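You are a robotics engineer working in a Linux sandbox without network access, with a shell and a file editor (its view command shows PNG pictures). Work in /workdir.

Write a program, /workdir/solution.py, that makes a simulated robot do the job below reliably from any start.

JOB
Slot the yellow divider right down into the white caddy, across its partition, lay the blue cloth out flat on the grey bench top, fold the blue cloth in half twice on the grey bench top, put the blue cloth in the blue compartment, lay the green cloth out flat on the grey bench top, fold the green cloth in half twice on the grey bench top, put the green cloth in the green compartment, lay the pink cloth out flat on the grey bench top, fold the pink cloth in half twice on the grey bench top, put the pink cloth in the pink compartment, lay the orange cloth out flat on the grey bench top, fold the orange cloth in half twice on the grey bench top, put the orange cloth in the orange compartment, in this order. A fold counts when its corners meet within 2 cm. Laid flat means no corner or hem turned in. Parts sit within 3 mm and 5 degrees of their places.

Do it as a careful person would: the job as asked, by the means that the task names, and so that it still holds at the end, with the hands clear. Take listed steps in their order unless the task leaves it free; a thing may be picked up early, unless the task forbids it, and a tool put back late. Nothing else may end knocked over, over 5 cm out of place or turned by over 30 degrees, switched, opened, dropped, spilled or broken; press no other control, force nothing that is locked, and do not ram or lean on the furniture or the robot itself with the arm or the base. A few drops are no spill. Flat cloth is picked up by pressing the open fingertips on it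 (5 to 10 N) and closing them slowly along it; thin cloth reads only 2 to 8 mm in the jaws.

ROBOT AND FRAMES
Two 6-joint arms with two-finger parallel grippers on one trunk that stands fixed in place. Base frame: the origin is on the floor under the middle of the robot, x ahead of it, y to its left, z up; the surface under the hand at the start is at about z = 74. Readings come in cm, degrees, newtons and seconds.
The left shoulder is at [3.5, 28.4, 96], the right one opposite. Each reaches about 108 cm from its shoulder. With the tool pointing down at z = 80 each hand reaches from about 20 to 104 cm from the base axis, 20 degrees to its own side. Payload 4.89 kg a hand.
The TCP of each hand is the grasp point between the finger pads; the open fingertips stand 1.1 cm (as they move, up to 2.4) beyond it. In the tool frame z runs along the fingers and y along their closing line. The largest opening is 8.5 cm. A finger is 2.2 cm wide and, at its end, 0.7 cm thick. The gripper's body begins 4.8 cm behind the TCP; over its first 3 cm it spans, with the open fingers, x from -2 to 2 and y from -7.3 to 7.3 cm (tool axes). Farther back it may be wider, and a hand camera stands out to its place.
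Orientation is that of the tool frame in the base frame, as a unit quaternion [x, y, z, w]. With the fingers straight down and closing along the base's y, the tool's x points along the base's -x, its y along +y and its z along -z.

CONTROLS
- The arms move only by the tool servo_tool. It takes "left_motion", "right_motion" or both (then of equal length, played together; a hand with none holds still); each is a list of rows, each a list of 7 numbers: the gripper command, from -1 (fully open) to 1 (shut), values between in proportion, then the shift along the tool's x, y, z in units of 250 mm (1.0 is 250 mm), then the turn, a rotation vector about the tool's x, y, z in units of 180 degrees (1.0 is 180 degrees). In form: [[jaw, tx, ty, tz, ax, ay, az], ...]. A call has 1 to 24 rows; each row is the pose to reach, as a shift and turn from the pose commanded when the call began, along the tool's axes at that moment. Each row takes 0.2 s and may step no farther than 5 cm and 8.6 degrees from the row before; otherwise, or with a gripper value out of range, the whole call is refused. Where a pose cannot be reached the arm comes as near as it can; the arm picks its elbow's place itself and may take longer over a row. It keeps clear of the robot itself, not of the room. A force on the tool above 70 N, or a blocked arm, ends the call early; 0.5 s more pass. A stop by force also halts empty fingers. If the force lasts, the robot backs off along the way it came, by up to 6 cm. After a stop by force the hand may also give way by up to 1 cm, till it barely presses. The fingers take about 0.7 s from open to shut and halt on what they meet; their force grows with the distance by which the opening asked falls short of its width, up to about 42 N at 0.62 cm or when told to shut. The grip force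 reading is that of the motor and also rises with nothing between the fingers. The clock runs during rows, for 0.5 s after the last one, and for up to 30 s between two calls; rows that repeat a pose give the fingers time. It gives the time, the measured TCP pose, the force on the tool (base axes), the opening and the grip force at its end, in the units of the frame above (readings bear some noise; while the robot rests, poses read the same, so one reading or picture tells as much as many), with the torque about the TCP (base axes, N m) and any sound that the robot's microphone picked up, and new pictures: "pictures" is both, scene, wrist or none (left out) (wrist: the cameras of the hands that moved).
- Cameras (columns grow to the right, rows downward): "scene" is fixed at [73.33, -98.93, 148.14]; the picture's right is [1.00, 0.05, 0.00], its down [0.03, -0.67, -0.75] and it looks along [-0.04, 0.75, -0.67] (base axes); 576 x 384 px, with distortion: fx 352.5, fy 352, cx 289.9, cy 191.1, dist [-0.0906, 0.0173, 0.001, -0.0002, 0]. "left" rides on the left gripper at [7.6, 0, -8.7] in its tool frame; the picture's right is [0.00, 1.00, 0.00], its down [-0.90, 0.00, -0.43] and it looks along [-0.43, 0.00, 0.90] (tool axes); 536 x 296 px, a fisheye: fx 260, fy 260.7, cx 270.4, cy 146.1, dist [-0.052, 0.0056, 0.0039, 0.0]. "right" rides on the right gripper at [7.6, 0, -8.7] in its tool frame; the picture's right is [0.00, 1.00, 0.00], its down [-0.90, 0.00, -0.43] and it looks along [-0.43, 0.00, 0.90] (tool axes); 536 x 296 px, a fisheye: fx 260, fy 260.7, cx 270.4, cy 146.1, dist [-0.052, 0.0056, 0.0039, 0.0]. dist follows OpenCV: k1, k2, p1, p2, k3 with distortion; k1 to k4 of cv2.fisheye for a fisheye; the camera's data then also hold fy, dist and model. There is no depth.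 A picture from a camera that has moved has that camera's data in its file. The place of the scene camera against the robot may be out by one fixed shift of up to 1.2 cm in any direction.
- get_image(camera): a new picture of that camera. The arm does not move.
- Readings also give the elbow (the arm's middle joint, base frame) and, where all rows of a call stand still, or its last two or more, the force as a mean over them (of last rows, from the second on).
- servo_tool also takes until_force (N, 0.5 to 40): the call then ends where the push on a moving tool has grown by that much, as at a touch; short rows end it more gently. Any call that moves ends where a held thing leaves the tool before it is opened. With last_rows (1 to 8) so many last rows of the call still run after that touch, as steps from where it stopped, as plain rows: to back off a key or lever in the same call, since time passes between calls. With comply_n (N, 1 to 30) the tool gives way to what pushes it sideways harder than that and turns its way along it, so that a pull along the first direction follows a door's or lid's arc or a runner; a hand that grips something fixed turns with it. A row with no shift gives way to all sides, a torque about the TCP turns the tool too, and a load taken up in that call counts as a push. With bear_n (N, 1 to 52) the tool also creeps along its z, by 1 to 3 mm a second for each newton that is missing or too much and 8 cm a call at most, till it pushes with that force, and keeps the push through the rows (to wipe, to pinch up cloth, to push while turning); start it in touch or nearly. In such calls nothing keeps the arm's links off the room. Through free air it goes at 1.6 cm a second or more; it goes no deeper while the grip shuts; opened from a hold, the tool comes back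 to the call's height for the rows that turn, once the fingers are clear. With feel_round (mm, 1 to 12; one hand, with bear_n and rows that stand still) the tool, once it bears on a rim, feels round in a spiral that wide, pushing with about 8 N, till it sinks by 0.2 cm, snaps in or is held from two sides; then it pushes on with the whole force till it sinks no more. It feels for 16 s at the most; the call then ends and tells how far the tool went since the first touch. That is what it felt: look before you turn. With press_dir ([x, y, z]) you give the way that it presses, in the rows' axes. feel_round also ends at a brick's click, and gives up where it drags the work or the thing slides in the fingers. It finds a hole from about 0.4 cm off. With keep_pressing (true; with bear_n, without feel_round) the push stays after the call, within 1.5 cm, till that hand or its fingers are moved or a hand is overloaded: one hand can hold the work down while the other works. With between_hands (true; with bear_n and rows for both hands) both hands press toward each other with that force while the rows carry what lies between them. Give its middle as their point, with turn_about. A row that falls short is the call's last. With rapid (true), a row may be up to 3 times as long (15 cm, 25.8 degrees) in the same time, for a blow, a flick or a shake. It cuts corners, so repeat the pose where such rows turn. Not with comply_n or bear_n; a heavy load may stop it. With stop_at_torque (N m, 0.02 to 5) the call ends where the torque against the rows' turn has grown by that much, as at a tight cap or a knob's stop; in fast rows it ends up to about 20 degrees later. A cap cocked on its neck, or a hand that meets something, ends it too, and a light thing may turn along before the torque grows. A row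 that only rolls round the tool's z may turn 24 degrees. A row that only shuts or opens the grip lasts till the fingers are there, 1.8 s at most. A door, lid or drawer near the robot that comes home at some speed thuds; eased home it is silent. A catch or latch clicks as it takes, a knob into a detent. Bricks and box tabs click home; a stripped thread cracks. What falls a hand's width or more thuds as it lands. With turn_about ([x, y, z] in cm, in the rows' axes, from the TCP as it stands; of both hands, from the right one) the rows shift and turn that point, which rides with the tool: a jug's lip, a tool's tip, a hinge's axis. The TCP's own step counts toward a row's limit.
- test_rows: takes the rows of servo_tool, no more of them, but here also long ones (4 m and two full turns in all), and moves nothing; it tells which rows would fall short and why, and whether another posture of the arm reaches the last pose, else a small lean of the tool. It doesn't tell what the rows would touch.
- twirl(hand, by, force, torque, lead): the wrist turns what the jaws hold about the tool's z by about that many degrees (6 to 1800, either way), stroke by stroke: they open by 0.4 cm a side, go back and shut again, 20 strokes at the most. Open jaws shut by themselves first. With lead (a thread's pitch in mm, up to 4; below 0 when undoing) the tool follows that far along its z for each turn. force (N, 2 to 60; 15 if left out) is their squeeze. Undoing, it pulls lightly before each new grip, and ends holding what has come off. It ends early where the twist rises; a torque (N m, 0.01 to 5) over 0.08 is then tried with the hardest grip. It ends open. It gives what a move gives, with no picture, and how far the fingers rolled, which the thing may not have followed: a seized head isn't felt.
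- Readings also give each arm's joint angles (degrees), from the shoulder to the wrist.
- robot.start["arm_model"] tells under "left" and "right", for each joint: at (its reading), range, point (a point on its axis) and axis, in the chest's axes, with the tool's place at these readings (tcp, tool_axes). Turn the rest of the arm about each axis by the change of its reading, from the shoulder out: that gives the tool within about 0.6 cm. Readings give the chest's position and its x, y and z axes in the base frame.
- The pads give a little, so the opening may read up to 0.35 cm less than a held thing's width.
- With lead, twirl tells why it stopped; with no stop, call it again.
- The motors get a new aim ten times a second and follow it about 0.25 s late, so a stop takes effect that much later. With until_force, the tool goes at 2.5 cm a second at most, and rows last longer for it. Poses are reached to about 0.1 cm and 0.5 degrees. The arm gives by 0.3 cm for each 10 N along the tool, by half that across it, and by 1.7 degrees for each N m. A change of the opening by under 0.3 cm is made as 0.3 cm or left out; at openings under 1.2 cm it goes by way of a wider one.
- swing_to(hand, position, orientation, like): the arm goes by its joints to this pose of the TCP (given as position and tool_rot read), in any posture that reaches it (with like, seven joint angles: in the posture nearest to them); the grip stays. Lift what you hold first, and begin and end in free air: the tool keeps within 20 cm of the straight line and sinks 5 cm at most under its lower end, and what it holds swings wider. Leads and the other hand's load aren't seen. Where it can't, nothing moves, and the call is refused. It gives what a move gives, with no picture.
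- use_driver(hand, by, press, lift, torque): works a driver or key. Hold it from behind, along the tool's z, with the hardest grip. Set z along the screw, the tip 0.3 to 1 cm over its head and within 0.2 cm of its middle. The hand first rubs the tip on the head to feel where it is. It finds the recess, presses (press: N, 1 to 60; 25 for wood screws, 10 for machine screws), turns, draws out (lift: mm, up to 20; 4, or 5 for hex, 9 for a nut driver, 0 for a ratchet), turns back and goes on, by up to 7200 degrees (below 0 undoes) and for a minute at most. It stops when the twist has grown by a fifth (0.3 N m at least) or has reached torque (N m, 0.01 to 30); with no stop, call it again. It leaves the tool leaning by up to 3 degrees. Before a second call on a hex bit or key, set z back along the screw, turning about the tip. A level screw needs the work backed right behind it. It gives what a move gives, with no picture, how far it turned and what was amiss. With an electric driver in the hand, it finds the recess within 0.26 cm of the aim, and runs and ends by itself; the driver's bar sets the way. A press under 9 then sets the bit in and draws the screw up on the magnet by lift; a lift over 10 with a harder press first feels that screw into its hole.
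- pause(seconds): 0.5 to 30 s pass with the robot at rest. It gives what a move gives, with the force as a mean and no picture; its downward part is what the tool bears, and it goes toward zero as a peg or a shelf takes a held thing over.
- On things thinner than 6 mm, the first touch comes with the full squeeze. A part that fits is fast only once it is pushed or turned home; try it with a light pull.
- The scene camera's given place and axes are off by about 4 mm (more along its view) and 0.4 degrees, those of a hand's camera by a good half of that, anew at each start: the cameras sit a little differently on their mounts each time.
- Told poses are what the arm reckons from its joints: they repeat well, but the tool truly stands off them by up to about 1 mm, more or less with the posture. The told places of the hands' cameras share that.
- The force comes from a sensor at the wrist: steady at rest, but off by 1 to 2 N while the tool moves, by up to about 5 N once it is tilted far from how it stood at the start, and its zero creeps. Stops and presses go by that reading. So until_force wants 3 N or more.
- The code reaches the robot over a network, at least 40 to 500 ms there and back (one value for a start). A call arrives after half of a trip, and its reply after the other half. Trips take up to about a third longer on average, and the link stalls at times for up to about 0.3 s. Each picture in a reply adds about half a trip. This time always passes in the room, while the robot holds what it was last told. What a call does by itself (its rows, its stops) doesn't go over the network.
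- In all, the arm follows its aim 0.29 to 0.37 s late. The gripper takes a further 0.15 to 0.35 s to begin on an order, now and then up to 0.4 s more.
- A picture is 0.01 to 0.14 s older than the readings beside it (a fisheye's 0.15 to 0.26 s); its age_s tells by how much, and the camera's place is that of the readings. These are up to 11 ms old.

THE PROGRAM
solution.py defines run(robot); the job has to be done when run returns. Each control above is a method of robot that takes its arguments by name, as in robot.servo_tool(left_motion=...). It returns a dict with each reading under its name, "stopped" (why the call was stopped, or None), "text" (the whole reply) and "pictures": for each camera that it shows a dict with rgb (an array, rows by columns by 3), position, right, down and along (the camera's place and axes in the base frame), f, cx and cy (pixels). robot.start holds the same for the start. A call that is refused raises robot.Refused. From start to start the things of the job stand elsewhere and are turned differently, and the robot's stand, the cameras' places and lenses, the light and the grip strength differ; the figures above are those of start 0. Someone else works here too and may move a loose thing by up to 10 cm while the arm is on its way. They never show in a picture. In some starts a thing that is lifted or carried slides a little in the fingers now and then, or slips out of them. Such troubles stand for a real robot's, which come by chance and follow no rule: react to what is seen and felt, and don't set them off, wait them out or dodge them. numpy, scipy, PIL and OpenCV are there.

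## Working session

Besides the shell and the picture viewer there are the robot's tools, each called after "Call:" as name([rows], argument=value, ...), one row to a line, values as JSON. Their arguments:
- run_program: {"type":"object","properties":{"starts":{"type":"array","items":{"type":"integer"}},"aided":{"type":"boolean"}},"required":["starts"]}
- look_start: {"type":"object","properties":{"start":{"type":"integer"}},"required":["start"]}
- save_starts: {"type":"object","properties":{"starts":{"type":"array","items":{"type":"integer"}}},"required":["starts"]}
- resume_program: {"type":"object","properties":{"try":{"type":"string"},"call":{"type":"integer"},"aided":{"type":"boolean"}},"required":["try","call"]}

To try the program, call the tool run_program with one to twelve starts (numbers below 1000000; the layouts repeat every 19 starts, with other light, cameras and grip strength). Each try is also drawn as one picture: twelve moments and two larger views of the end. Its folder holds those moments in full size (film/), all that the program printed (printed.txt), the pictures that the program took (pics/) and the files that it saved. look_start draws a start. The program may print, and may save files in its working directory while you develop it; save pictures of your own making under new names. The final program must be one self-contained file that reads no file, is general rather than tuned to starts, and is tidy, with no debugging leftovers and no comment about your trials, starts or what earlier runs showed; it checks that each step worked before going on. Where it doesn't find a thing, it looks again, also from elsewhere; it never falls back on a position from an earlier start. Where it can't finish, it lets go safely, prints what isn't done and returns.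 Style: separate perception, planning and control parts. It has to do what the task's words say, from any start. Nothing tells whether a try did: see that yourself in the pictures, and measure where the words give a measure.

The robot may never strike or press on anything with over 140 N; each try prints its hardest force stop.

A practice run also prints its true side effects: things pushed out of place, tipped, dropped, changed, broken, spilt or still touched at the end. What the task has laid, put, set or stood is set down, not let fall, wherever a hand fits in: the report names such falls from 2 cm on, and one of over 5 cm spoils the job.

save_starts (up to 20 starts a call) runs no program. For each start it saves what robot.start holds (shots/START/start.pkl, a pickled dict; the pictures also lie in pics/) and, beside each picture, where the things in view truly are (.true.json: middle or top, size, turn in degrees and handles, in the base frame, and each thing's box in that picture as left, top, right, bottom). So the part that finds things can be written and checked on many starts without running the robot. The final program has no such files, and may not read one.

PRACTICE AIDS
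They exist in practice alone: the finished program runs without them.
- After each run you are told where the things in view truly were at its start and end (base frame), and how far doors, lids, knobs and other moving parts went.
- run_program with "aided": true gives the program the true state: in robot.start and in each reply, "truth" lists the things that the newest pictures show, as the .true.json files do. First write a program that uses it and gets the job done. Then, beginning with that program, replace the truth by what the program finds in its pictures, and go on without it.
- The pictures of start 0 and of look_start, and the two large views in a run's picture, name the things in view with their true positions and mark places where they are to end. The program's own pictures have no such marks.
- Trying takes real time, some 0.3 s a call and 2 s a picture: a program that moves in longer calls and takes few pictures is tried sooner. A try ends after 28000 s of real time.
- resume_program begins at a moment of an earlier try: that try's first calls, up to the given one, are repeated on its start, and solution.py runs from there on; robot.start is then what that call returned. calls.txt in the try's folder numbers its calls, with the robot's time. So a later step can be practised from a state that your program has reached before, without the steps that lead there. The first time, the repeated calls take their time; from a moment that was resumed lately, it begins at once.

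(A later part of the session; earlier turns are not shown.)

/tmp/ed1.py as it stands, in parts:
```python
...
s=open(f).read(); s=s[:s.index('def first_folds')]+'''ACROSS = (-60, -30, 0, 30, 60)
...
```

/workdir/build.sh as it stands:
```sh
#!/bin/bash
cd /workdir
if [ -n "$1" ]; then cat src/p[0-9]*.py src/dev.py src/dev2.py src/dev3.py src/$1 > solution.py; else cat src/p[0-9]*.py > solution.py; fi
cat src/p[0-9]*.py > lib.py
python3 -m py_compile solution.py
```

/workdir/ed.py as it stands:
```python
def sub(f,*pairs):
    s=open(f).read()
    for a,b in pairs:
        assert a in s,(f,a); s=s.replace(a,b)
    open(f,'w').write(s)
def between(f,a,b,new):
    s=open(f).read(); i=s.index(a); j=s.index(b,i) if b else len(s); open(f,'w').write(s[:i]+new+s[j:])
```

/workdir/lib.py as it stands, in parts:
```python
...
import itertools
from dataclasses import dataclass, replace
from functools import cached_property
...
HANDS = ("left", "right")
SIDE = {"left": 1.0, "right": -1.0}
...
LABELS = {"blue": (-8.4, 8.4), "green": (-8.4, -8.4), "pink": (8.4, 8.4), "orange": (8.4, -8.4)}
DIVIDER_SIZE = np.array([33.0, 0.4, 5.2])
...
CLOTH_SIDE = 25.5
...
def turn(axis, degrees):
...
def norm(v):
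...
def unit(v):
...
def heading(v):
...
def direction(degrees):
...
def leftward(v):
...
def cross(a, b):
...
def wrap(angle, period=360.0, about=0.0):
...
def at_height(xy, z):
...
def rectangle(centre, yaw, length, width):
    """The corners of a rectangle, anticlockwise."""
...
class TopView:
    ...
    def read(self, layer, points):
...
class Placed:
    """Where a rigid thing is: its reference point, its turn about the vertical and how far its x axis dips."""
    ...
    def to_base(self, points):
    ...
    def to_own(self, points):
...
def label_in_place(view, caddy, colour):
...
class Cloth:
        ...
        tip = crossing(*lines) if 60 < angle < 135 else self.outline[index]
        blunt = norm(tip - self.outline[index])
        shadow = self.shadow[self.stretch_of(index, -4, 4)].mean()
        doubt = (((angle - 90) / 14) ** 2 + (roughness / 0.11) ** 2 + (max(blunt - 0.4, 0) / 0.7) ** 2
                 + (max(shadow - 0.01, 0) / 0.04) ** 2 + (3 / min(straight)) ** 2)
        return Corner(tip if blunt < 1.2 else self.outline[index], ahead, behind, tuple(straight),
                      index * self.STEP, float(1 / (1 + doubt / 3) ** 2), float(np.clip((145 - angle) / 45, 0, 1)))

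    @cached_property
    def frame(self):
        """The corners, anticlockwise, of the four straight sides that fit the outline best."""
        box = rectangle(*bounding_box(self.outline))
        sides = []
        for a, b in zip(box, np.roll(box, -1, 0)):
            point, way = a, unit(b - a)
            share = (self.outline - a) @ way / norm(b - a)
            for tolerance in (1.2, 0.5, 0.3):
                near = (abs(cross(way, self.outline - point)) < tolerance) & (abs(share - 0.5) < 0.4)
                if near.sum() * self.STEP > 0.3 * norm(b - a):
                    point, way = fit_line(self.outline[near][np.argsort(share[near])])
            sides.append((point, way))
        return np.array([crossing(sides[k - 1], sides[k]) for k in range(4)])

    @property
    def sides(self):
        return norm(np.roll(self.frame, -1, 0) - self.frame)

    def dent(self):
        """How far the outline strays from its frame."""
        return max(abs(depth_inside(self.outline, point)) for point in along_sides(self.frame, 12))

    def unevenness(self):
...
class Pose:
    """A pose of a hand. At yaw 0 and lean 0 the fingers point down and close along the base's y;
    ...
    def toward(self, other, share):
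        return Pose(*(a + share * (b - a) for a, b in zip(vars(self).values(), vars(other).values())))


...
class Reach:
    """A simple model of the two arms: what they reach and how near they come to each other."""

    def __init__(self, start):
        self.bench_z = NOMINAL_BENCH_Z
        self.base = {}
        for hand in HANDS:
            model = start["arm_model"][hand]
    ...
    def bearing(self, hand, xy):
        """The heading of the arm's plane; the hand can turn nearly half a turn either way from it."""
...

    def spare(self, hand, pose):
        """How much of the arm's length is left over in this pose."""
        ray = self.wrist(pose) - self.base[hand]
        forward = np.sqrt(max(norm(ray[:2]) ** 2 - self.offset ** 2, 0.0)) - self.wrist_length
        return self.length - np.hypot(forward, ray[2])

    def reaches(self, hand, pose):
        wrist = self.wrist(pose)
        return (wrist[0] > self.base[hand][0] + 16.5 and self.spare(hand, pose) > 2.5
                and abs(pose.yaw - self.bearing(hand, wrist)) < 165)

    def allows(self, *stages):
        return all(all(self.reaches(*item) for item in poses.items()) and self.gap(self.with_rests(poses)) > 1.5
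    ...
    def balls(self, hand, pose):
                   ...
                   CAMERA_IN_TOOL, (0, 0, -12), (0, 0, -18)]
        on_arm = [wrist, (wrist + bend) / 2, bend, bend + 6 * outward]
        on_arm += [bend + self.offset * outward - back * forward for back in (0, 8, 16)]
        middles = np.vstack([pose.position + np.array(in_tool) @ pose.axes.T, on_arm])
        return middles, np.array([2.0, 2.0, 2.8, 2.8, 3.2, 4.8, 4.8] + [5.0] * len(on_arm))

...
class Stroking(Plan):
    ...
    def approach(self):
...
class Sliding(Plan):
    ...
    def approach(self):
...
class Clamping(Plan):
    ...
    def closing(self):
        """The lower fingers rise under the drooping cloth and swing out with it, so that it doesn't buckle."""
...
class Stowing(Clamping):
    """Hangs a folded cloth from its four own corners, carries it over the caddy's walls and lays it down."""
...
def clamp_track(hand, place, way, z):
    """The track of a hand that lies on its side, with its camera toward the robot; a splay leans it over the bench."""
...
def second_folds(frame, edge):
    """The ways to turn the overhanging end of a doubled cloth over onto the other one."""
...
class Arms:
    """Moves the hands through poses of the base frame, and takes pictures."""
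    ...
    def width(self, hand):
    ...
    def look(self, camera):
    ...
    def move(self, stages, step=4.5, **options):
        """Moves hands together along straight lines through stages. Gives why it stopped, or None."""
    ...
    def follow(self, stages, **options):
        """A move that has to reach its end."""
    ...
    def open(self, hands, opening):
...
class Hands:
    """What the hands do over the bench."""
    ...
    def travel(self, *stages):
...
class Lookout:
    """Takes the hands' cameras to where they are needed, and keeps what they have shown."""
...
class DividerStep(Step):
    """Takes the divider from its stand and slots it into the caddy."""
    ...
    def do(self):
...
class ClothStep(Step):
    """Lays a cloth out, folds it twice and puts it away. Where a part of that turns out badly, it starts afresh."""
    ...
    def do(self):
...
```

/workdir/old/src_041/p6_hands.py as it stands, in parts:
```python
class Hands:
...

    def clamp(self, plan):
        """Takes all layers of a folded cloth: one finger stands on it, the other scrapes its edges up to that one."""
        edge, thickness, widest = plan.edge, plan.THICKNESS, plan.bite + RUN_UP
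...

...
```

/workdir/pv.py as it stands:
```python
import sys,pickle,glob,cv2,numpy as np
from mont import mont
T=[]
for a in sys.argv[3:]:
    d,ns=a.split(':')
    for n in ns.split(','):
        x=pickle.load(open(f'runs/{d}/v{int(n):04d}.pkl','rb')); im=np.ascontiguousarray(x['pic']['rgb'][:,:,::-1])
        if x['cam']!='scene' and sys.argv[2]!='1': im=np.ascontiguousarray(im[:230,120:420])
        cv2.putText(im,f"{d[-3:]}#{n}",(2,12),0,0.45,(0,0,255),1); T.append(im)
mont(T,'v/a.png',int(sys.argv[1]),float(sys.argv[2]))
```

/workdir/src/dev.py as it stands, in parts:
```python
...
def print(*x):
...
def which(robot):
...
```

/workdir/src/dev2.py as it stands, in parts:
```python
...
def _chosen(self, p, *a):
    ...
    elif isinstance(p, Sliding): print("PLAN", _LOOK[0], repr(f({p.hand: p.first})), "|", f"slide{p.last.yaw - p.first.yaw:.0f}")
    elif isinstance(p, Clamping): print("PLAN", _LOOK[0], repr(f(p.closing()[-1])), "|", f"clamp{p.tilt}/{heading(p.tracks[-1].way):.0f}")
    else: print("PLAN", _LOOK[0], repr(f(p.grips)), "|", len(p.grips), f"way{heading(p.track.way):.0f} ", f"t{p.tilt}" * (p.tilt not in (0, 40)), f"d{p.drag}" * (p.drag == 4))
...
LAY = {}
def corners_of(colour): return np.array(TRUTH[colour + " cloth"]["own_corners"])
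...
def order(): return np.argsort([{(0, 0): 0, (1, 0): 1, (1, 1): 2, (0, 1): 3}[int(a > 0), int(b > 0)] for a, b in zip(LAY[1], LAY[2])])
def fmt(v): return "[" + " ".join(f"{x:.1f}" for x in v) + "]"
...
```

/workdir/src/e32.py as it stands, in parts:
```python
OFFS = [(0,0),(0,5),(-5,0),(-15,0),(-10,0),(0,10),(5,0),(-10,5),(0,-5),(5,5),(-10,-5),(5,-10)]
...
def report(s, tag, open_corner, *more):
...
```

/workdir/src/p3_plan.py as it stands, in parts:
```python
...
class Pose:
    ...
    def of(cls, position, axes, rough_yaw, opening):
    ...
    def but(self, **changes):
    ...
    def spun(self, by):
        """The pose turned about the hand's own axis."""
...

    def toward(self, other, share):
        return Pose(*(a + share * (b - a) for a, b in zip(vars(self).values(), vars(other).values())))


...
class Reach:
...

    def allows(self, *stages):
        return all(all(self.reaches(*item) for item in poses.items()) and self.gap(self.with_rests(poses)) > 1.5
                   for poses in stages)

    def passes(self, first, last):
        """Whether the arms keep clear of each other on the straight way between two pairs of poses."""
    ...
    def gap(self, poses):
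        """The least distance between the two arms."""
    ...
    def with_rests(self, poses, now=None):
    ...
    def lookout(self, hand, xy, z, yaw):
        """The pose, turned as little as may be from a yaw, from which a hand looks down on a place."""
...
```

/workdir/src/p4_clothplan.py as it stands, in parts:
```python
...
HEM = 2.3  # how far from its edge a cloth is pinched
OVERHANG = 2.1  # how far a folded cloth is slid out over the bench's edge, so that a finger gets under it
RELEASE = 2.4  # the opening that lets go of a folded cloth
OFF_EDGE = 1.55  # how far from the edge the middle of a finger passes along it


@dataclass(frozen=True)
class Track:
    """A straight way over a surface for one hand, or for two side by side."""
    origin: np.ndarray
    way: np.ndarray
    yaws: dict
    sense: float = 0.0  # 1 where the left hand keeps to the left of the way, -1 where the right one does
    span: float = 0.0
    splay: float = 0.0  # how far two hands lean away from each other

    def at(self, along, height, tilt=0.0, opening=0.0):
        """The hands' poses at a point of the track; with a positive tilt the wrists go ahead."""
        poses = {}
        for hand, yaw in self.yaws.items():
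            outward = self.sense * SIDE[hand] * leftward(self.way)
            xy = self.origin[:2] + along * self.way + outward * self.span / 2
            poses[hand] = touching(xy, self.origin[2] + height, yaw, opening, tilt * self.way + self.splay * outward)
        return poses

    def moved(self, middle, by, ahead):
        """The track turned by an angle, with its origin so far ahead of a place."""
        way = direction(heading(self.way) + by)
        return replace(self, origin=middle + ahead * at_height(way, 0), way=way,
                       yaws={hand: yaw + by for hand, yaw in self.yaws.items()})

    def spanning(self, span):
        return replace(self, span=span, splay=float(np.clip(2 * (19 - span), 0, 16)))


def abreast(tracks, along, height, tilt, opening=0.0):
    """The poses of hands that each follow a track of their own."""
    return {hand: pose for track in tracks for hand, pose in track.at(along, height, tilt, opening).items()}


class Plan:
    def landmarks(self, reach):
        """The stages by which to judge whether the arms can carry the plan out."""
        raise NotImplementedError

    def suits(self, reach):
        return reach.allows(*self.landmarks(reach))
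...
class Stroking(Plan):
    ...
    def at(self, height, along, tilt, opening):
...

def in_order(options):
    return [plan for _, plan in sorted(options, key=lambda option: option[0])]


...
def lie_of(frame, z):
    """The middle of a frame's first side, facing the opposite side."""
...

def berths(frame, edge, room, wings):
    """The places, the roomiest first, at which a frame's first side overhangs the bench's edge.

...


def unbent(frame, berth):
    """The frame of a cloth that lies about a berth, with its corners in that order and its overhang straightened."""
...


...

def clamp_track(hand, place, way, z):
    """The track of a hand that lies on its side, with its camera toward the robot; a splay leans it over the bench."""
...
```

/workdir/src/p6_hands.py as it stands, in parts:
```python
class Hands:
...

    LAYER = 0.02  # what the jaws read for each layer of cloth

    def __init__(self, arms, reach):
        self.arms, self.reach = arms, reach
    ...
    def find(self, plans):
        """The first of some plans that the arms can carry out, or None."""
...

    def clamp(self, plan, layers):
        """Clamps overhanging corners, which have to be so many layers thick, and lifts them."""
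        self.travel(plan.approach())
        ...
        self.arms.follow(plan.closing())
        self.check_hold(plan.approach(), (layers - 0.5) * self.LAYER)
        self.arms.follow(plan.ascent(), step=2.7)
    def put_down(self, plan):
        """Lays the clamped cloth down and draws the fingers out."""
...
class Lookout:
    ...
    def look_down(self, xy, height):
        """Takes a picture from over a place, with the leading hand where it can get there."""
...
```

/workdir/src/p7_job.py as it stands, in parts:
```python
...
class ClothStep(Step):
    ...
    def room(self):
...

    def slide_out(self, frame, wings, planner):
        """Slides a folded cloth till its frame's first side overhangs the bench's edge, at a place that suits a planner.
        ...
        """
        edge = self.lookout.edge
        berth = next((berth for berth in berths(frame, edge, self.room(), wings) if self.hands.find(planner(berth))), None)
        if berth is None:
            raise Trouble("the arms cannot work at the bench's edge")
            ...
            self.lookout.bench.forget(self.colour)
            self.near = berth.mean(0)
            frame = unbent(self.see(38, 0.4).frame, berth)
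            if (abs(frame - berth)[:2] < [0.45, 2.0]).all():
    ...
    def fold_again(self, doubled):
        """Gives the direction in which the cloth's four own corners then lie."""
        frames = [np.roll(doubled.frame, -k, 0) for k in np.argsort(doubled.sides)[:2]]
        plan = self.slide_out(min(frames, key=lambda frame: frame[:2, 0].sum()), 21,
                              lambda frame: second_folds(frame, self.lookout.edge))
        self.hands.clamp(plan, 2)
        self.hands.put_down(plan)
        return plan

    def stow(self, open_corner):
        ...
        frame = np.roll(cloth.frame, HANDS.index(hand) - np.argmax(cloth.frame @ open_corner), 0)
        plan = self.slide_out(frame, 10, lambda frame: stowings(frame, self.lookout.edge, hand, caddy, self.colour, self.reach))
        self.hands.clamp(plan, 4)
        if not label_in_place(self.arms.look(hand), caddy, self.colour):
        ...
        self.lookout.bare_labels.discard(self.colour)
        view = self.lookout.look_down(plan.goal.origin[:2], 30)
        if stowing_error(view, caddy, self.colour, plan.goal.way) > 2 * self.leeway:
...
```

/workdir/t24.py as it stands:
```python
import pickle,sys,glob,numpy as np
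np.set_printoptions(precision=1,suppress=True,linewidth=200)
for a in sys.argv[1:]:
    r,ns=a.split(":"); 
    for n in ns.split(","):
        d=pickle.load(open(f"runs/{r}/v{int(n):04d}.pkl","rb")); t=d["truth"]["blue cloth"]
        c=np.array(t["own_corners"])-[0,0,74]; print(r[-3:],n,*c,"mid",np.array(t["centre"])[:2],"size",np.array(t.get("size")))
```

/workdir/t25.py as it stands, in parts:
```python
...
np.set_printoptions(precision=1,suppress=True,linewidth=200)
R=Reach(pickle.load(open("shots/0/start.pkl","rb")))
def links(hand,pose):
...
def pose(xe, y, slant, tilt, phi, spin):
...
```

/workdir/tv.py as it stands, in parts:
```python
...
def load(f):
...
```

```bash
cd /workdir && for s in 213 226 218 212 211; do ls runs/044_start$s/v*.pkl | sed -E 's/.*v0*([0-9]+).pkl/\1/' | tr '\n' ' '; echo; done; python3 t24.py 044_start213:52,58,60 044_start226:58,64,66 044_start218:56,62,64,71;  python3 pv.py 2 1.0 044_start213:58,60 044_start226:64,66
```

```text
1 3 5 7 9 11 16 27 32 42 44 52 58 60 62 67 
1 3 5 7 9 11 16 32 37 47 49 58 64 66 68 73 
1 3 5 7 9 11 16 28 31 36 46 48 56 62 64 66 71 
1 3 5 7 9 11 16 27 32 42 44 61 68 70 72 77 
1 3 5 7 9 11 16 27 32 42 44 51 56 58 60 65 78 89 91 94 96 100 
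213 52 [56.  10.9  0.1] [30.5 10.6  0. ] [30.6 10.9  0.1] [55.2 11.1  0.2] mid [43.1  5.1] size None
213 58 [56.  10.9  0.1] [30.5 10.6  0. ] [30.6 10.9  0.1] [55.2 11.1  0.2] mid [43.1  5.1] size None
213 60 [54.3 10.2  0.1] [30.4  9.6  1.1] [30.4 10.   1.6] [53.5 10.3  0.2] mid [41.6  4.5] size None
226 58 [56.3  6.   0.2] [30.9  6.   1. ] [30.4  6.3  1.2] [55.4  5.6  1.9] mid [43.2  0.4] size None
226 64 [56.3  6.   0.2] [30.9  6.   1. ] [30.4  6.3  1.2] [55.4  5.6  1.9] mid [43.2  0.4] size None
226 66 [55.1  5.3  0.2] [31.2  6.3  2.5] [30.5  6.4  2.9] [54.1  4.9  1.9] mid [41.9  0.4] size None
218 56 [30.4 -0.8 -1. ] [55.7 -0.9  1. ] [56.1 -1.1  1.2] [30.9 -1.3  0.2] mid [43.3  4.8] size None
218 62 [30.4 -0.8 -1. ] [55.7 -0.9  1. ] [56.1 -1.1  1.2] [30.9 -1.3  0.2] mid [43.3  4.8] size None
218 64 [31.1 -0.1  1.4] [55.3 -0.8  1. ] [55.6 -0.9  1.2] [31.7 -0.8  1.9] mid [43.1  5. ] size None
218 71 [56.4 -0.9  1. ] [55.1 -1.2  0.2] [55.5 -1.4  0.3] [55.9 -1.8  0.8] mid [50.3  5.1] size None
```

View /workdir/v/a.png

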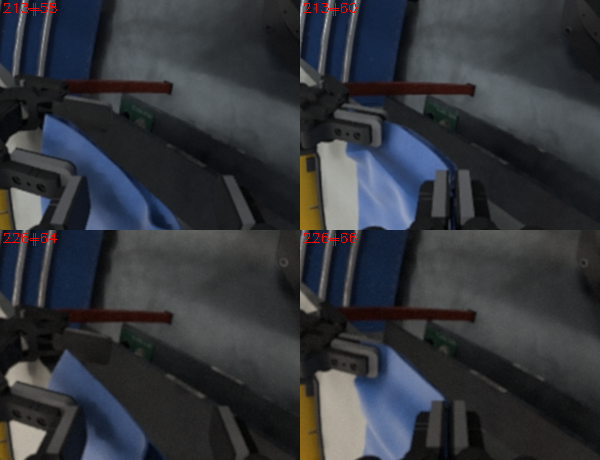

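```bash
cd /workdir && cat > t26.py <<'E'
from t25 import *
for l in open("runs/043_start212/log.txt"):
    if l.startswith("RES stow") and " -90 " in l:
        p=l.split(); slant,tilt=int(p[2]),int(p[3]); phi=0
        for q in p[5:]:
            if q=="phi20": phi=20; continue
            y,x=map(float,q.split(":"))
            print(slant,tilt,phi,y,x,*links("right",pose(x,y-4,slant,tilt,phi,-90)))
E
python3 t26.py
```

```text
50 58 0 5.0 42.5 [ 26.8 -15.9  90.6] [ 21.8 -18.5  82.3] [ 27.8 -29.7  82.3]
50 58 0 13.0 42.5 [26.8 -7.9 90.6] [ 22.6 -11.2  82.2] [ 30.6 -21.1  82.2]
50 58 0 21.0 41.0 [25.3  0.1 90.6] [21.8 -3.8 82.1] [ 31.3 -12.2  82.1]
50 58 20 5.0 41.0 [ 28.9 -18.9  89.9] [ 23.2 -21.1  82. ] [ 27.8 -32.9  82. ]
50 58 20 13.0 38.0 [ 25.9 -10.9  89.9] [ 21.5 -14.1  81.5] [ 29.  -24.3  81.5]
50 46 0 5.0 33.5 [ 19.9 -13.3  94.4] [ 14.5 -17.7  87.3] [ 22.5 -27.6  87.3]
50 46 0 13.0 27.5 [13.9 -5.3 94.4] [ 10.1 -11.1  87.2] [ 20.7 -18.1  87.2]
50 46 0 21.0 27.5 [13.9  2.7 94.4] [10.7 -3.6 87.3] [22.  -9.4 87.3]
50 46 20 5.0 32.0 [ 23.1 -17.3  93.5] [ 16.6 -20.9  86.8] [ 22.7 -32.   86.8]
50 46 20 13.0 26.0 [17.1 -9.3 93.5] [ 12.6 -14.3  86.1] [ 22.1 -22.7  86.1]
65 58 0 5.0 39.5 [ 28.6 -18.9  90.6] [ 22.5 -21.3  83. ] [ 27.  -33.2  83. ]
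65 58 0 13.0 38.0 [ 27.1 -10.9  90.6] [ 22.3 -14.3  82.5] [ 29.6 -24.7  82.5]
65 58 0 21.0 36.5 [25.6 -2.9 90.6] [21.7 -6.9 82.3] [ 30.8 -15.8  82.3]
65 58 20 5.0 35.0 [ 28.4 -20.9  89.9] [ 21.2 -23.2  83.3] [ 25.  -35.3  83.3]
65 58 20 13.0 35.0 [ 28.4 -12.9  89.9] [ 22.9 -16.2  82.2] [ 29.4 -27.1  82.2]
65 46 0 5.0 32.0 [ 22.5 -15.9  94.4] [ 16.1 -19.9  87.8] [ 22.8 -30.7  87.8]
65 46 0 13.0 24.5 [15.  -7.9 94.4] [ 10.8 -13.5  87.3] [ 20.9 -21.2  87.3]
65 46 0 21.0 24.5 [15.   0.1 94.4] [11.5 -5.9 87.2] [ 22.5 -12.3  87.2]
65 46 20 5.0 27.5 [ 23.6 -18.5  93.5] [ 16.  -22.2  88.2] [ 21.6 -33.7  88.2]
65 46 20 13.0 24.5 [ 20.6 -10.5  93.5] [ 15.1 -15.6  86.9] [ 23.6 -25.   86.9]
```

```bash
cd /workdir && cat > /tmp/e.py <<'E'
from ed import *
sub("src/p3_plan.py",
('''    def spare(self, hand, pose):
        """How much of the arm's length is left over in this pose."""
        ray = self.wrist(pose) - self.base[hand]
        forward = np.sqrt(max(norm(ray[:2]) ** 2 - self.offset ** 2, 0.0)) - self.wrist_length
        return self.length - np.hypot(forward, ray[2])

    def reaches(self, hand, pose):
        wrist = self.wrist(pose)
        return (wrist[0] > self.base[hand][0] + 16.5 and self.spare(hand, pose) > 2.5
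                and abs(pose.yaw - self.bearing(hand, wrist)) < 165)
''','''    def wrist_joints(self, hand, pose):
        """The places of the wrist's three joints, from the hand's to the forearm's."""
        wrist = self.wrist(pose)
        left = at_height(direction(self.bearing(hand, wrist) + 90), 0)
        bend = wrist - self.wrist_length * unit(np.cross(pose.axes[:, 2], left))
        return wrist, bend, bend + SIDE[hand] * self.offset * left

    def spare(self, hand, pose):
        """How much of the arm's length is left over in this pose."""
        return self.length - norm(self.wrist_joints(hand, pose)[2] - self.base[hand])

    def reaches(self, hand, pose):
        wrist, bend, forearm = self.wrist_joints(hand, pose)
        base = self.base[hand]
        clears_trunk = norm(np.maximum((bend - base)[::2] - self.PLATE_EDGE, 0)) > 4.8 and forearm[0] > base[0] + 15
        return (wrist[0] > base[0] + 16.5 and clears_trunk and norm(forearm - base) < self.length - 2.5
                and abs(pose.yaw - self.bearing(hand, wrist)) < 165)
'''),
('''        wrist = self.wrist(pose)
        forward = at_height(direction(self.bearing(hand, wrist)), 0)
        outward = SIDE[hand] * at_height(leftward(forward), 0)
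        bend = wrist - self.wrist_length * forward
''','''        wrist, bend, forearm = self.wrist_joints(hand, pose)
        forward = at_height(direction(self.bearing(hand, wrist)), 0)
'''),
('''        on_arm = [wrist, (wrist + bend) / 2, bend, bend + 6 * outward]
        on_arm += [bend + self.offset * outward - back * forward for back in (0, 8, 16)]
''','''        on_arm = [wrist, (wrist + bend) / 2, bend, (bend + forearm) / 2, *(forearm - back * forward for back in (0, 8, 16))]
'''),
('''how near they come to each other."""
''','''how near they come to each other."""

    PLATE_EDGE = (10.5, -15.0)  # the upper front edge of the plate that bears the arms: ahead of and above their bases
'''),
('''    @property
    def axes(self):
        return turn("ZYX"''','''    @cached_property
    def axes(self):
        return turn("ZYX"'''),
('''        return Pose(*(a + share * (b - a) for a, b in zip(vars(self).values(), vars(other).values())))''',
 '''        return Pose(*(a + share * (b - a) for a, b in zip(astuple(self), astuple(other))))'''))
sub("src/p0_head.py",("import dataclass, replace","import astuple, dataclass, replace"))
E
cp -r src old/src_044; PYTHONPATH=. python3 /tmp/e.py && ./build.sh e32.py && cat > t27.py <<'E'
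from lib import *
import pickle
R=Reach(pickle.load(open("shots/0/start.pkl","rb")))
def ok(p): return R.allows(p.approach(),*p.closing())
for xe in (27.5,32.5,37.5,42.5,47.5):
    edge=Placed(np.array([xe,0,74.]),0.); print("xe",xe)
    out=[]
    for slant,tilt,splay in ((55,56,0),(55,50,0),(65,56,0),(65,56,15),(75,56,0),(75,56,15),(85,56,0),(85,50,0),(85,56,15),(75,56,25),(85,56,25)):
        ys=[y for y in np.arange(-7.5,30.1,2.5) if ok(Stowing([replace(clamp_track("right",[xe-1.4,y-3.8],-direction(slant),74.),splay=splay)],tilt,None))]
        if ys: out.append(f"{slant}/{tilt}/{splay}:{ys[0]}..{ys[-1]}")
    print(" stow",*out); out=[]
    for tilt,splay in itertools.product((60,54,48),(0,10,20,30)):
        ys=[]
        for y in np.arange(-10,20.1,2.5):
            f=np.array([[0,6.4],[0,-6.4],[25.5,-6.4],[25.5,6.4]])+[xe-2.1,y]; p=second_folds(f,edge)[0]
            p=replace(p,tilt=tilt,tracks=[replace(t,splay=splay) for t in p.tracks])
            if all(R.reaches(*i) for s in (p.approach(),*p.closing()) for i in s.items()): ys.append(y)
        if ys: out.append(f"{tilt}/{splay}:{ys[-1]}")
    print(" flip",*out)
E
python3 t27.py
```

```text
xe 27.5
 stow 85/56/15:17.5..30.0 75/56/25:22.5..30.0 85/56/25:0.0..30.0
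 flip 54/30:2.5 48/20:0.0 48/30:10.0
xe 32.5
 stow 75/56/0:30.0..30.0 75/56/15:7.5..30.0 85/56/0:7.5..30.0 85/50/0:2.5..30.0 85/56/15:-7.5..30.0 75/56/25:0.0..30.0 85/56/25:-7.5..30.0
 flip 60/20:5.0 60/30:20.0 54/10:0.0 54/20:10.0 54/30:20.0 48/10:2.5 48/20:17.5 48/30:20.0
xe 37.5
 stow 65/56/0:17.5..30.0 65/56/15:2.5..30.0 75/56/0:2.5..30.0 75/56/15:-7.5..30.0 85/56/0:-5.0..30.0 85/50/0:-7.5..30.0 85/56/15:-7.5..30.0 75/56/25:-7.5..30.0 85/56/25:-7.5..30.0
 flip 60/0:2.5 60/10:20.0 60/20:20.0 60/30:20.0 54/0:5.0 54/10:20.0 54/20:20.0 54/30:20.0 48/0:7.5 48/10:20.0 48/20:20.0 48/30:20.0
xe 42.5
 stow 55/56/0:5.0..30.0 55/50/0:-2.5..30.0 65/56/0:-2.5..30.0 65/56/15:-7.5..30.0 75/56/0:-7.5..30.0 75/56/15:-7.5..30.0 85/56/0:-7.5..30.0 85/50/0:-7.5..30.0 85/56/15:-7.5..30.0 75/56/25:-7.5..30.0 85/56/25:-7.5..30.0
 flip 60/0:20.0 60/10:20.0 60/20:20.0 60/30:20.0 54/0:20.0 54/10:20.0 54/20:20.0 54/30:20.0 48/0:20.0 48/10:20.0 48/20:20.0 48/30:20.0
xe 47.5
 stow 55/56/0:-7.5..30.0 55/50/0:-7.5..30.0 65/56/0:-7.5..30.0 65/56/15:-7.5..30.0 75/56/0:-7.5..30.0 75/56/15:-7.5..30.0 85/56/0:-7.5..30.0 85/50/0:-7.5..30.0 85/56/15:-7.5..30.0 75/56/25:-7.5..30.0 85/56/25:-7.5..30.0
 flip 60/0:20.0 60/10:20.0 60/20:20.0 60/30:20.0 54/0:20.0 54/10:20.0 54/20:20.0 54/30:20.0 48/0:20.0 48/10:20.0 48/20:20.0 48/30:20.0
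```

```bash
cd /workdir && grep -h -o -E "^L[0-9.]+" runs/044_*/log.txt | tr '\n' ' '; grep -h -o -E "^L[0-9.]+" runs/038_*/log.txt | tr '\n' ' '; grep -n -A14 "^def on_label" src/p1_percep.py; grep -n -A8 "def share_of" src/p1_percep.py; sed -n 70,120p mock.py; python3 pv.py 3 0.8 044_start209:102 044_start211:100 044_start216:91 044_start220:91 044_start222:86 044_start227:94
```

```text
L1.00 L1.00 L1.00 L1.00 L1.00 L1.00 L1.00 L1.00 L0.47 L0.47 L1.00 L1.00 L1.00 L0.45 L0.50 L1.00 L1.00 L1.00 L0.42 L0.47 L1.00 L1.00 L0.42 L0.50 L1.00 L1.00 L1.00 L0.45 L0.45 L1.00 L1.00 L1.00 L0.47 L0.47 L0.97 L1.00 L1.00 L0.47 L0.45 L1.00 L1.00 L1.00 L0.47 L0.42 L1.00 L1.00 L1.00 L0.45 L0.47 L1.00 L1.00 L0.45 L0.47 L1.00 L1.00 L0.47 L0.45 L1.00 L1.00 L0.47 L0.45 L1.00 L1.00 L1.00 L0.47 L0.42 L1.00 L1.00 L0.47 L0.42 L0.97 238:def on_label(colour, side):
239-    """The corners of a square about a label's middle, in the caddy's frame."""
240-    return at_height(rectangle(LABELS[colour], 0, side, side), 0)
241-
242-
243-def measure_caddy(views, caddy, colours=CLOTHS, calibrate=False, height_leeway=0.001):
244-    """Fits the edges of some labels. Gives the caddy's pose and, if asked, the camera's error on its mount."""
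245-    def measure(placed, reach):
246-        return [rim_edges(view, placed, on_label(colour, LABEL_SIDE), colour, reach)
247-                for view in views for colour in colours]
248-
249-    return fit_edges(measure, caddy, [50, 50, height_leeway, 50, 0.001], (14, 5, 2), 40 * len(views),
250-                     views if calibrate else ())
251-
252-
65:    def share_of(self, colour, points):
66-        """How many of the points that are in view show a colour."""
67-        pixels = self.project(points)
68-        pixels = pixels[self.sees(pixels)]
69-        return has_colour(cv2.cvtColor(self.sample(pixels[None]), cv2.COLOR_RGB2HSV), colour).mean() if len(pixels) else 0
70-
71-
72-def has_colour(hsv, colour):
73-    hue, tolerance, saturation, brightness = COLOURS[colour]
_op=L.Arms.open
def opened(self,hands,o):
    _op(self,hands,o); p=W.get('plan')
    if isinstance(p,L.Flipping): cl[W['c']]=L.rectangle(np.mean([g.origin for g in p.goals],0)-[5.1,0,0],0,12.7+3*(rng.random()<BAD),12.7)
    if isinstance(p,L.Stowing): cl[W['c']]=L.rectangle(p.goal.origin,0,12.7+4*(rng.random()<BAD),12.7)
L.Arms.open=opened
hook('slot',lambda *a:W.update(div=L.Placed(np.r_[cad,77.0],0.)))
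def stroked(t,*a):
    if isinstance(t,L.Sliding): cl[W['c']]=(cl[W['c']]-t.first.xy)@L.turn('z',t.last.yaw-t.first.yaw)[:2,:2].T+t.last.xy
    if 'c' in W and 540<abs(L.area(cl[W['c']])) and rng.random()<0.5: cl[W['c']]=L.rectangle(cl[W['c']].mean(0),0,25.3,25.3)
hook('stroke',stroked)
rb=Robot(); L.run(rb); print('clock',rb.r['clock'])
```

View /workdir/v/a.png

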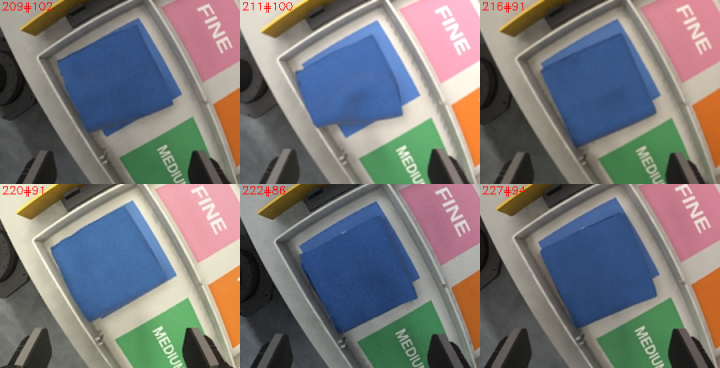

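```bash
cd /workdir && grep -n -B2 -A22 "def fold_again" old/src_041/p7_job.py | grep -E "shunned|patience|laid"; cat > /tmp/e.py <<'E'
from ed import *
sub("src/p3_plan.py",
('''    def toward(self, other, share):''','''    def swung(self, by):
        """The pose turned about the line between the fingertips, with the wrist going away from the camera."""
        pose = Pose.of(self.position, self.axes @ turn("y", by), self.yaw, self.opening)
        return pose.but(position=pose.position + self.tips - pose.tips)

    def toward(self, other, share):'''),
('''    def allows(self, *stages):
        return all(all(self.reaches(*item) for item in poses.items()) and self.gap(self.with_rests(poses)) > 1.5
''','''    def allows(self, *stages, gap=1.5):
        return all(all(self.reaches(*item) for item in poses.items()) and self.gap(self.with_rests(poses)) > gap
'''),
('''        return (wrist[0] > base[0] + 16.5 and clears_trunk and norm(forearm - base) < self.length - 2.5
                and abs(pose.yaw - self.bearing(hand, wrist)) < 165)
''','''        twist = wrap(heading((bend - wrist) @ pose.axes), about=pose.yaw - self.bearing(hand, wrist))
        return wrist[0] > base[0] + 16.5 and clears_trunk and norm(forearm - base) < self.length - 2.5 and abs(twist) < 168
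'''))
f="src/p4_clothplan.py"
sub(f,("OVERHANG = 2.1","OVERHANG = 2.3"),
("OFF_EDGE = 1.55  # how far from the edge the middle of a finger passes along it\n","""OFF_EDGE = 1.55  # how far from the edge the middle of a finger passes along it
LEANS = ((60, 0), (54, 0), (54, 8), (52, 15), (48, 22), (48, 30))  # tilts and splays of a hand at the edge, the best first
"""))
s=open(f).read()
a=s.index("@dataclass(frozen=True)\nclass Clamping"); b=s.index("def in_order")
s=s[:a]+'''@dataclass(frozen=True)
class Clamping(Plan):
    """How the hands reach under the corners that overhang the bench's edge, and clamp all layers there.

    Each hand's track begins where its fingertips are to hold the cloth, and leads out of the cloth.
    """
    tracks: list
    tilt: float
    splay: float  # leans the hands over the bench, away from the robot's trunk

    def approach(self):
        return {hand: pose.but(position=pose.position - 4.7 * pose.axes[:, 2]) for hand, pose in self.entry().items()}

    def entry(self, share=1.0, sunk=1.0, swing=0.0):
        tracks = [replace(track, splay=self.splay) for track in self.tracks]
        poses = abreast(tracks, -1.3 * share, -0.3 - 3.9 * sunk, self.tilt, self.OPENING * share)
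        return {hand: pose.at(pose.xy - [swing * (SWING - self.splay / 35), 0]) for hand, pose in poses.items()}

    def closing(self):
        """The lower fingers rise under the drooping cloth and swing out with it; only then the upper ones come down."""
        return [self.entry(*point) for point in ((0.9, 0.75), (0.8, 0.5, 0.6), (0.7, 0.3, 1), (0.55, 0.15, 1), (0.4, 0.15, 0.5),
                                                 (0.24, 0.15), (0.24, 0.15), (0, 0), (0, 0))]

    def landmarks(self, reach):
        return [self.approach(), self.entry(), *self.ascent(), *self.descent(), self.retreat()]

    def suits(self, reach):
        return reach.allows(*self.landmarks(reach), gap=-np.inf)


SWING = 0.4


@dataclass(frozen=True)
class Flipping(Clamping):
    """Turns one end of a doubled cloth over, on a slack arc, onto the other end."""
    goals: list  # the hands' tracks at the other end
    spin: float

    OPENING = 6.2

    def on_arc(self, share, height, spun, along=0.0, opening=0.0):
        poses = {}
        for track, goal in zip(self.tracks, self.goals):
            (hand,), radius = track.yaws, norm(goal.origin - track.origin) / 2
            first, last = (way.at(along - 0.6 * height, height * radius, tilt, opening)[hand]
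                           for way, tilt in ((replace(track, splay=self.splay), self.tilt), (goal, 52)))
            poses[hand] = first.toward(last, share).spun(SIDE[hand] * spun * self.spin)
        return poses

    def ascent(self):
        return [self.on_arc(*point) for point in ((0.05, 0.25, 0.15), (0.14, 0.5, 0.3), (0.4, 0.88, 0.5), (0.5, 1, 0.63))]

    def descent(self):
        return [self.on_arc(*point) for point in ((0.72, 0.7, 0.8), (0.9, 0.35, 0.93), (1, 0.12, 1))]

    def retreat(self):
        return self.on_arc(1, 0.15, 1, 4.5, RELEASE)


@dataclass(frozen=True)
class Stowing(Clamping):
    """Hangs a folded cloth from its four own corners, carries it over the caddy's walls and lays it down."""
    start: Track  # the hand's track, turned toward the cloth's diagonal
    goal: Track  # the same in the compartment

    OPENING = 7.2
    SKEW = 25  # how far that track is turned
    FREE = 15.0  # how far the cloth hangs below the fingertips

    def on(self, track, *point):
        return {hand: pose.swung(self.SKEW + self.splay / 3) for hand, pose in track.at(*point).items()}

    def ascent(self):
        clear = self.FREE + DIVIDER_SIZE[2] + 2.5
        return [*(self.on(self.start, *point) for point in ((-2, 5, 45), (-7, 13, 25), (-7, clear, 25))),
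                self.on(self.goal, 3 - self.FREE, clear, 25)]

    def descent(self):
        landing = [(ahead - self.FREE, self.FREE - down, 25) for ahead, down in ((2, -0.3), (3.6, 1.9), (7.7, 4.8))]
        return [self.on(self.goal, *point) for point in (*landing, (-2.3, 4.3, self.END), (-1.9, 2.3, self.END))]

    def retreat(self):
        return self.on(self.goal, 1.7, 6, self.END, RELEASE)

    END = 32


'''+s[b:]
a=s.index("def berths"); b=s.index("def unbent")
s=s[:a]+'''def berths(frame, edge, room, reach, planner):
    """The places, the best for a planner's clampings first, at which a frame's first side overhangs the bench's edge."""
    corners = lie_of(frame, 0).to_own(at_height(frame, 0))
    options = []
    for along in np.arange(-10, 22.1, 2):
        berth = edge.to_base(corners + [-OVERHANG, along, 0])[:, :2]
        plan = next((plan for plan in planner(berth) if plan.suits(reach)), None)
        if plan:
            crowding = room.crowding(berth) + room.crowding(rectangle(berth[2:].mean(0), edge.yaw, 8, 29))
            options.append((crowding + abs(along) / 2 + plan.splay - plan.tilt, berth))
    return in_order(options)


'''+s[b:]
a=s.index("def clamp_track")
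s=s[:a]+'''def side_track(hand, corner, other, margin, depth, z):
    """The track of a hand that lies on its side and holds a cloth so far from a corner toward another one, and so deep."""
    along = unit(other - corner)
    outward = SIDE[hand] * leftward(along) * np.sign(along[0])
    way = unit(outward - along / 9)
    return Track(at_height(corner + margin * along - depth * outward, z), way, {hand: wrap(heading(way) - 90 * SIDE[hand])}, -1)


def clamp_margin(corner, edge):
    """How far from an overhanging corner the middle of a finger passes."""
    return -edge.to_own(at_height(corner, 0))[0] - OFF_EDGE


def second_folds(frame, edge):
    """The ways to turn the overhanging end of a doubled cloth over onto the other one.

    The end slips on a little as the fingers open, so it is put down short.
    """
    tracks, goals = [], []
    for hand, near, far in zip(HANDS, frame[:2], frame[:1:-1]):
        tracks.append(side_track(hand, near, far, clamp_margin(near, edge), HEM, edge.position[2]))
        goals.append(side_track(hand, far, near, clamp_margin(near, edge) + 0.4, HEM + 0.3, edge.position[2]))
    return [Flipping(tracks, *lean, goals, spin) for lean in LEANS for spin in (150, 140)]


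def stowings(frame, edge, hand, caddy, colour, reach):
    """The ways to take a folded cloth by the overhanging corner on a hand's side and lay it in its compartment.

    That corner ends by the caddy's outer wall, which is lower than the divider.
    """
    k, label = HANDS.index(hand), LABELS[colour]
    track = side_track(hand, frame[k], frame[3 - k], clamp_margin(frame[k], edge), HEM + 0.3, edge.position[2])
    start = track.moved(track.origin, SIDE[hand] * Stowing.SKEW, 0)
    lie = Placed(at_height(frame.mean(0), edge.position[2]), heading(frame[k] - frame[k + 2]))
    for lean, end in itertools.product(LEANS, (-1, 1)):
        bed = Placed(caddy.to_base([*label, 0]), caddy.yaw + heading([end, np.sign(label[1])]))
        by = wrap(bed.yaw - lie.yaw, about=reach.bearing(hand, bed.position) - start.yaws[hand])
        yield Stowing([track], *lean, start, start.moved(bed.to_base(lie.to_own(start.origin)), by, 0))
'''
open(f,"w").write(s)
sub("src/p6_hands.py",('''    LAYER = 0.02  # what the jaws read for each layer of cloth

''',''),('''    def clamp(self, plan, layers):
        """Clamps overhanging corners, which have to be so many layers thick, and lifts them."""''','''    def clamp(self, plan):
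        """Clamps the overhanging corners and lifts them."""'''),("(layers - 0.5) * self.LAYER","0.12"))
f="src/p7_job.py"
sub(f,("def slide_out(self, frame, wings, planner):","def slide_out(self, frame, planner):"),
('''        edge = self.lookout.edge
        berth = next((berth for berth in berths(frame, edge, self.room(), wings) if self.hands.find(planner(berth))), None)
''','''        options = berths(frame, self.lookout.edge, self.room(), self.reach, planner)
        berth = next((berth for berth in options if self.hands.find(planner(berth))), None)
'''),
('''        frames = [np.roll(doubled.frame, -k, 0) for k in np.argsort(doubled.sides)[:2]]
        plan = self.slide_out(min(frames, key=lambda frame: frame[:2, 0].sum()), 21,
                              lambda frame: second_folds(frame, self.lookout.edge))
        self.hands.clamp(plan, 2)
        self.hands.put_down(plan)
        return plan
''','''        side = SIDE[self.lookout.hand]
        frames = [np.roll(doubled.frame, k, 0) for k in range(4)]
        frame = max(frames, key=lambda frame: side * unit(frame[1] - frame[0]) @ self.laid)
        plan = self.slide_out(frame, lambda frame: second_folds(frame, self.lookout.edge))
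        self.hands.clamp(plan)
        self.hands.put_down(plan)
        self.near, self.patience = self.near + [CLOTH_SIDE / 4, 0], 0
        return unit([1, side])
'''),("self.slide_out(frame, 10, lambda","self.slide_out(frame, lambda"),("self.hands.clamp(plan, 4)","self.hands.clamp(plan)"),
("            self.near = berth.mean(0)\n","            self.near, self.shunned = berth.mean(0), []\n"))
sub("mock.py",("L.rectangle(p.goal.origin,0,12.7+4","L.rectangle(cad+L.LABELS[W['c']],0,12.7+4"))
sub(f,("self.lookout.look_down(plan.goal.origin[:2], 30)","self.lookout.look_down(caddy.to_base([*LABELS[self.colour], 0])[:2], 30)"))
sub("src/dev2.py",('f"clamp{p.tilt}/{heading(p.tracks[-1].way):.0f}"','f"clamp{p.tilt}/{p.splay} y{p.tracks[-1].origin[1] + 4:.0f}", p.spin if isinstance(p, Flipping) else f"to{heading(p.goal.way):.0f}"'))
E
PYTHONPATH=. python3 /tmp/e.py && ./build.sh cap.py && for l in 0 3 9 6 18; do echo L$l; ( time python3 mock.py $l ) 2>&1 | grep -E "clock|real|Error|line"; grep -E "^PLAN.*(clamp|slide)|^VAR|another go|Giving|done" /tmp/mock/log.txt | sed 's/PLAN.*| //' | tr '\n' ';' | cut -c1-700; echo; done
```

```text
212-        crease = self.laid
215-        self.note_laid(doubled.middle + CLOTH_SIDE / 4 * plan.track.way, plan)
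216-        self.patience = 0
221-        self.shunned = [corner for corner in cloth.frame if unit(corner - cloth.middle) @ open_corner < 0.7]
232-            plan = self.hands.choose(stowings(cloth, crease, self.laid, bite, goal, self.reach, self.room()))
L0
clock 764.5
real	0m7.498s
VAR SLOT -0.4 58.6;slide-90;clamp60/0 y-0 150;slide-90;clamp60/0 y0 to149;slide90;clamp60/0 y0 150;slide-90;clamp60/0 y0 to-121;slide90;clamp60/0 y-0 150;slide-90;clamp60/0 y0 to148;slide90;clamp60/0 y-0 150;slide-90;clamp60/0 y0 to-122;The job is done.;

L3
clock 762.7
real	0m10.315s
VAR SLOT -0.4 58.8;slide90;clamp48/22 y-0 150;slide-90;clamp52/15 y4 to59;slide-90;clamp48/22 y0 150;slide-90;clamp52/15 y4 to-121;slide90;clamp48/22 y-0 150;slide-90;clamp52/15 y4 to148;slide90;clamp48/22 y-0 150;slide-90;clamp52/15 y4 to-122;The job is done.;

L9
clock 761.7
real	0m9.655s
VAR SLOT -0.4 58.8;slide90;clamp52/15 y2 150;slide-90;clamp60/0 y12 to59;slide-90;clamp52/15 y2 150;slide-90;clamp60/0 y12 to-121;slide90;clamp52/15 y2 150;slide-90;clamp60/0 y12 to148;slide-90;clamp52/15 y2 150;slide-90;clamp60/0 y12 to-122;The job is done.;

L6
clock 748.6
real	0m8.201s
VAR SLOT -0.4 58.2;slide-90;clamp60/0 y8 150;slide-90;clamp60/0 y8 to149;slide-90;clamp60/0 y8 150;slide-90;clamp60/0 y8 to-121;slide90;clamp60/0 y8 150;slide-90;clamp60/0 y8 to149;slide90;clamp60/0 y8 150;slide-90;clamp60/0 y8 to-122;The job is done.;

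L18
clock 695.4
real	0m7.721s
VAR SLOT -0.4 58.8;slide-90;clamp60/0 y-2 150;slide-90;clamp60/0 y0 to149;slide90;clamp60/0 y0 150;slide-90;clamp60/0 y0 to-121;slide90;clamp60/0 y-0 150;slide-90;clamp60/0 y0 to148;slide90;clamp60/0 y-0 150;slide-90;clamp60/0 y0 to-122;The job is done.;
```

```bash
cd /workdir && cat > src/x33.py <<'E'
def layers(colour, way):
    c = corners_of(colour)[order()][[1, 0, 3, 2]]; m = np.array(TRUTH[colour + " cloth"]["centre"]); q = c[:3, :2] - c[3, :2]
    lat = leftward(way) * np.sign((c[:, :2].mean(0) - m[:2]) @ leftward(way))
    return f"M {norm(c[:, None, :2] - c[:, :2]).max():.1f} {norm(c[:, None] - c).max():.1f} {fmt(q @ way)}{fmt(q @ lat)} z{fmt(c[:, 2] - 74)}"
def trial(robot):
    k = OFFS.index(which(robot)); Stowing.SKEW = (12, 25, 38)[k % 3]; Stowing.END = 38 - Stowing.SKEW / 4; comp = ("blue", "green", "blue", "pink", "blue", "orange")[k // 2]
    lo = Lookout(Hands(Arms(robot), Reach(robot.start))); DividerStep(lo).do()
    s = ClothStep(lo, "blue"); s.moves = iter(range(9)); s.leeway = 5; H, A = s.hands, s.arms
    doubled = first(s); edge = lo.edge; xe = 42.5 + OFFS[k][0]; ref = [0]; hand = "right"
    def state(tag, *hands, n=4):
        for h in hands: A.look(h)
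        c = (corners_of("blue") - [xe, 0, 74])[order()]
        if tag == "slid": ref[0] = c[2, 1]
        print("\nRES  ", tag, _N[0], *[A.width(h) for h in hands], *map(fmt, (c - [0, ref[0], 0])[:n]))
    frame = min((np.roll(doubled.frame, j, 0) for j in range(4)), key=lambda frame: unit(frame[1] - frame[0]) @ s.laid); open_corner = unit([1, -1])
    plan = s.slide_out(frame, lambda frame: second_folds(frame, edge))
    print("\nRES", OFFS[k], plan.tilt, plan.splay, plan.spin)
    LAY[2] = corners_of("blue")[:, 0] - xe - 9; state("slid")
    H.travel(plan.approach()); A.follow([plan.entry()], step=0.5, until_force=8)
    A.follow(plan.closing()); state("shut", hand)
    A.follow(plan.ascent(), step=2.7); A.look(hand)
    H.put_down(plan)
    s.laid = direction(0); s.near = s.near + [6, 0]; cloth = report(s, "FLIP", open_corner)
    c = corners_of("blue")
    if norm(c[:, None] - c).max() > 5: return
    caddy = lo.caddy
    frame = np.roll(cloth.frame, 1 - np.argmax(cloth.frame @ open_corner), 0)
    plan = s.slide_out(frame, lambda frame: stowings(frame, edge, hand, caddy, comp, s.reach)); state("slid")
    H.travel(plan.approach()); A.follow([plan.entry()], step=0.5, until_force=8)
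    A.follow(plan.closing()); state("shut", hand)
    A.follow(plan.ascent(), step=2.7); label_in_place(A.look(hand), caddy, comp)
    d = plan.descent(); A.follow(d[:2], step=2); A.look(hand); A.follow(d[2:], step=2); A.look(hand); w = A.width(hand)
    A.open([hand], RELEASE); A.move([plan.retreat()], step=1)
    mid = caddy.to_base([*LABELS[comp], 0])[:2]; lo.look_down(mid, 30); way = plan.goal.way
    print("\nRES END", _N[0], comp, Stowing.SKEW, f"{plan.tilt}/{plan.splay}", round(heading(way)), w, layers("blue", way), "top", round(TRUTH["blue cloth"]["top_z"] - 74, 1), fmt([way, leftward(way)] @ (np.array(TRUTH["blue cloth"]["centre"][:2]) - mid)))
E
cat src/eh.txt src/x33.py > src/e33.py; ./build.sh e33.py && python3 mock.py 3 && grep RES /tmp/mock/log.txt | cut -c1-150
```

```text
clock 190.0
RES (-15, 0) 48 22 150
RES   slid 72 [-2.4 -12.7 0.1] [-2.4 0.0 0.1] [22.9 0.0 0.1] [22.9 -12.7 0.1]
RES   shut 76 0.6 [-2.4 -12.7 0.1] [-2.4 0.0 0.1] [22.9 0.0 0.1] [22.9 -12.7 0.1]
RES FLIP 83 M 18.0 18.0 [0.0 -12.7 -12.7][-12.7 -12.7 0.0] z[0.1 0.1 0.1 0.1] E-0.8 top 1
```

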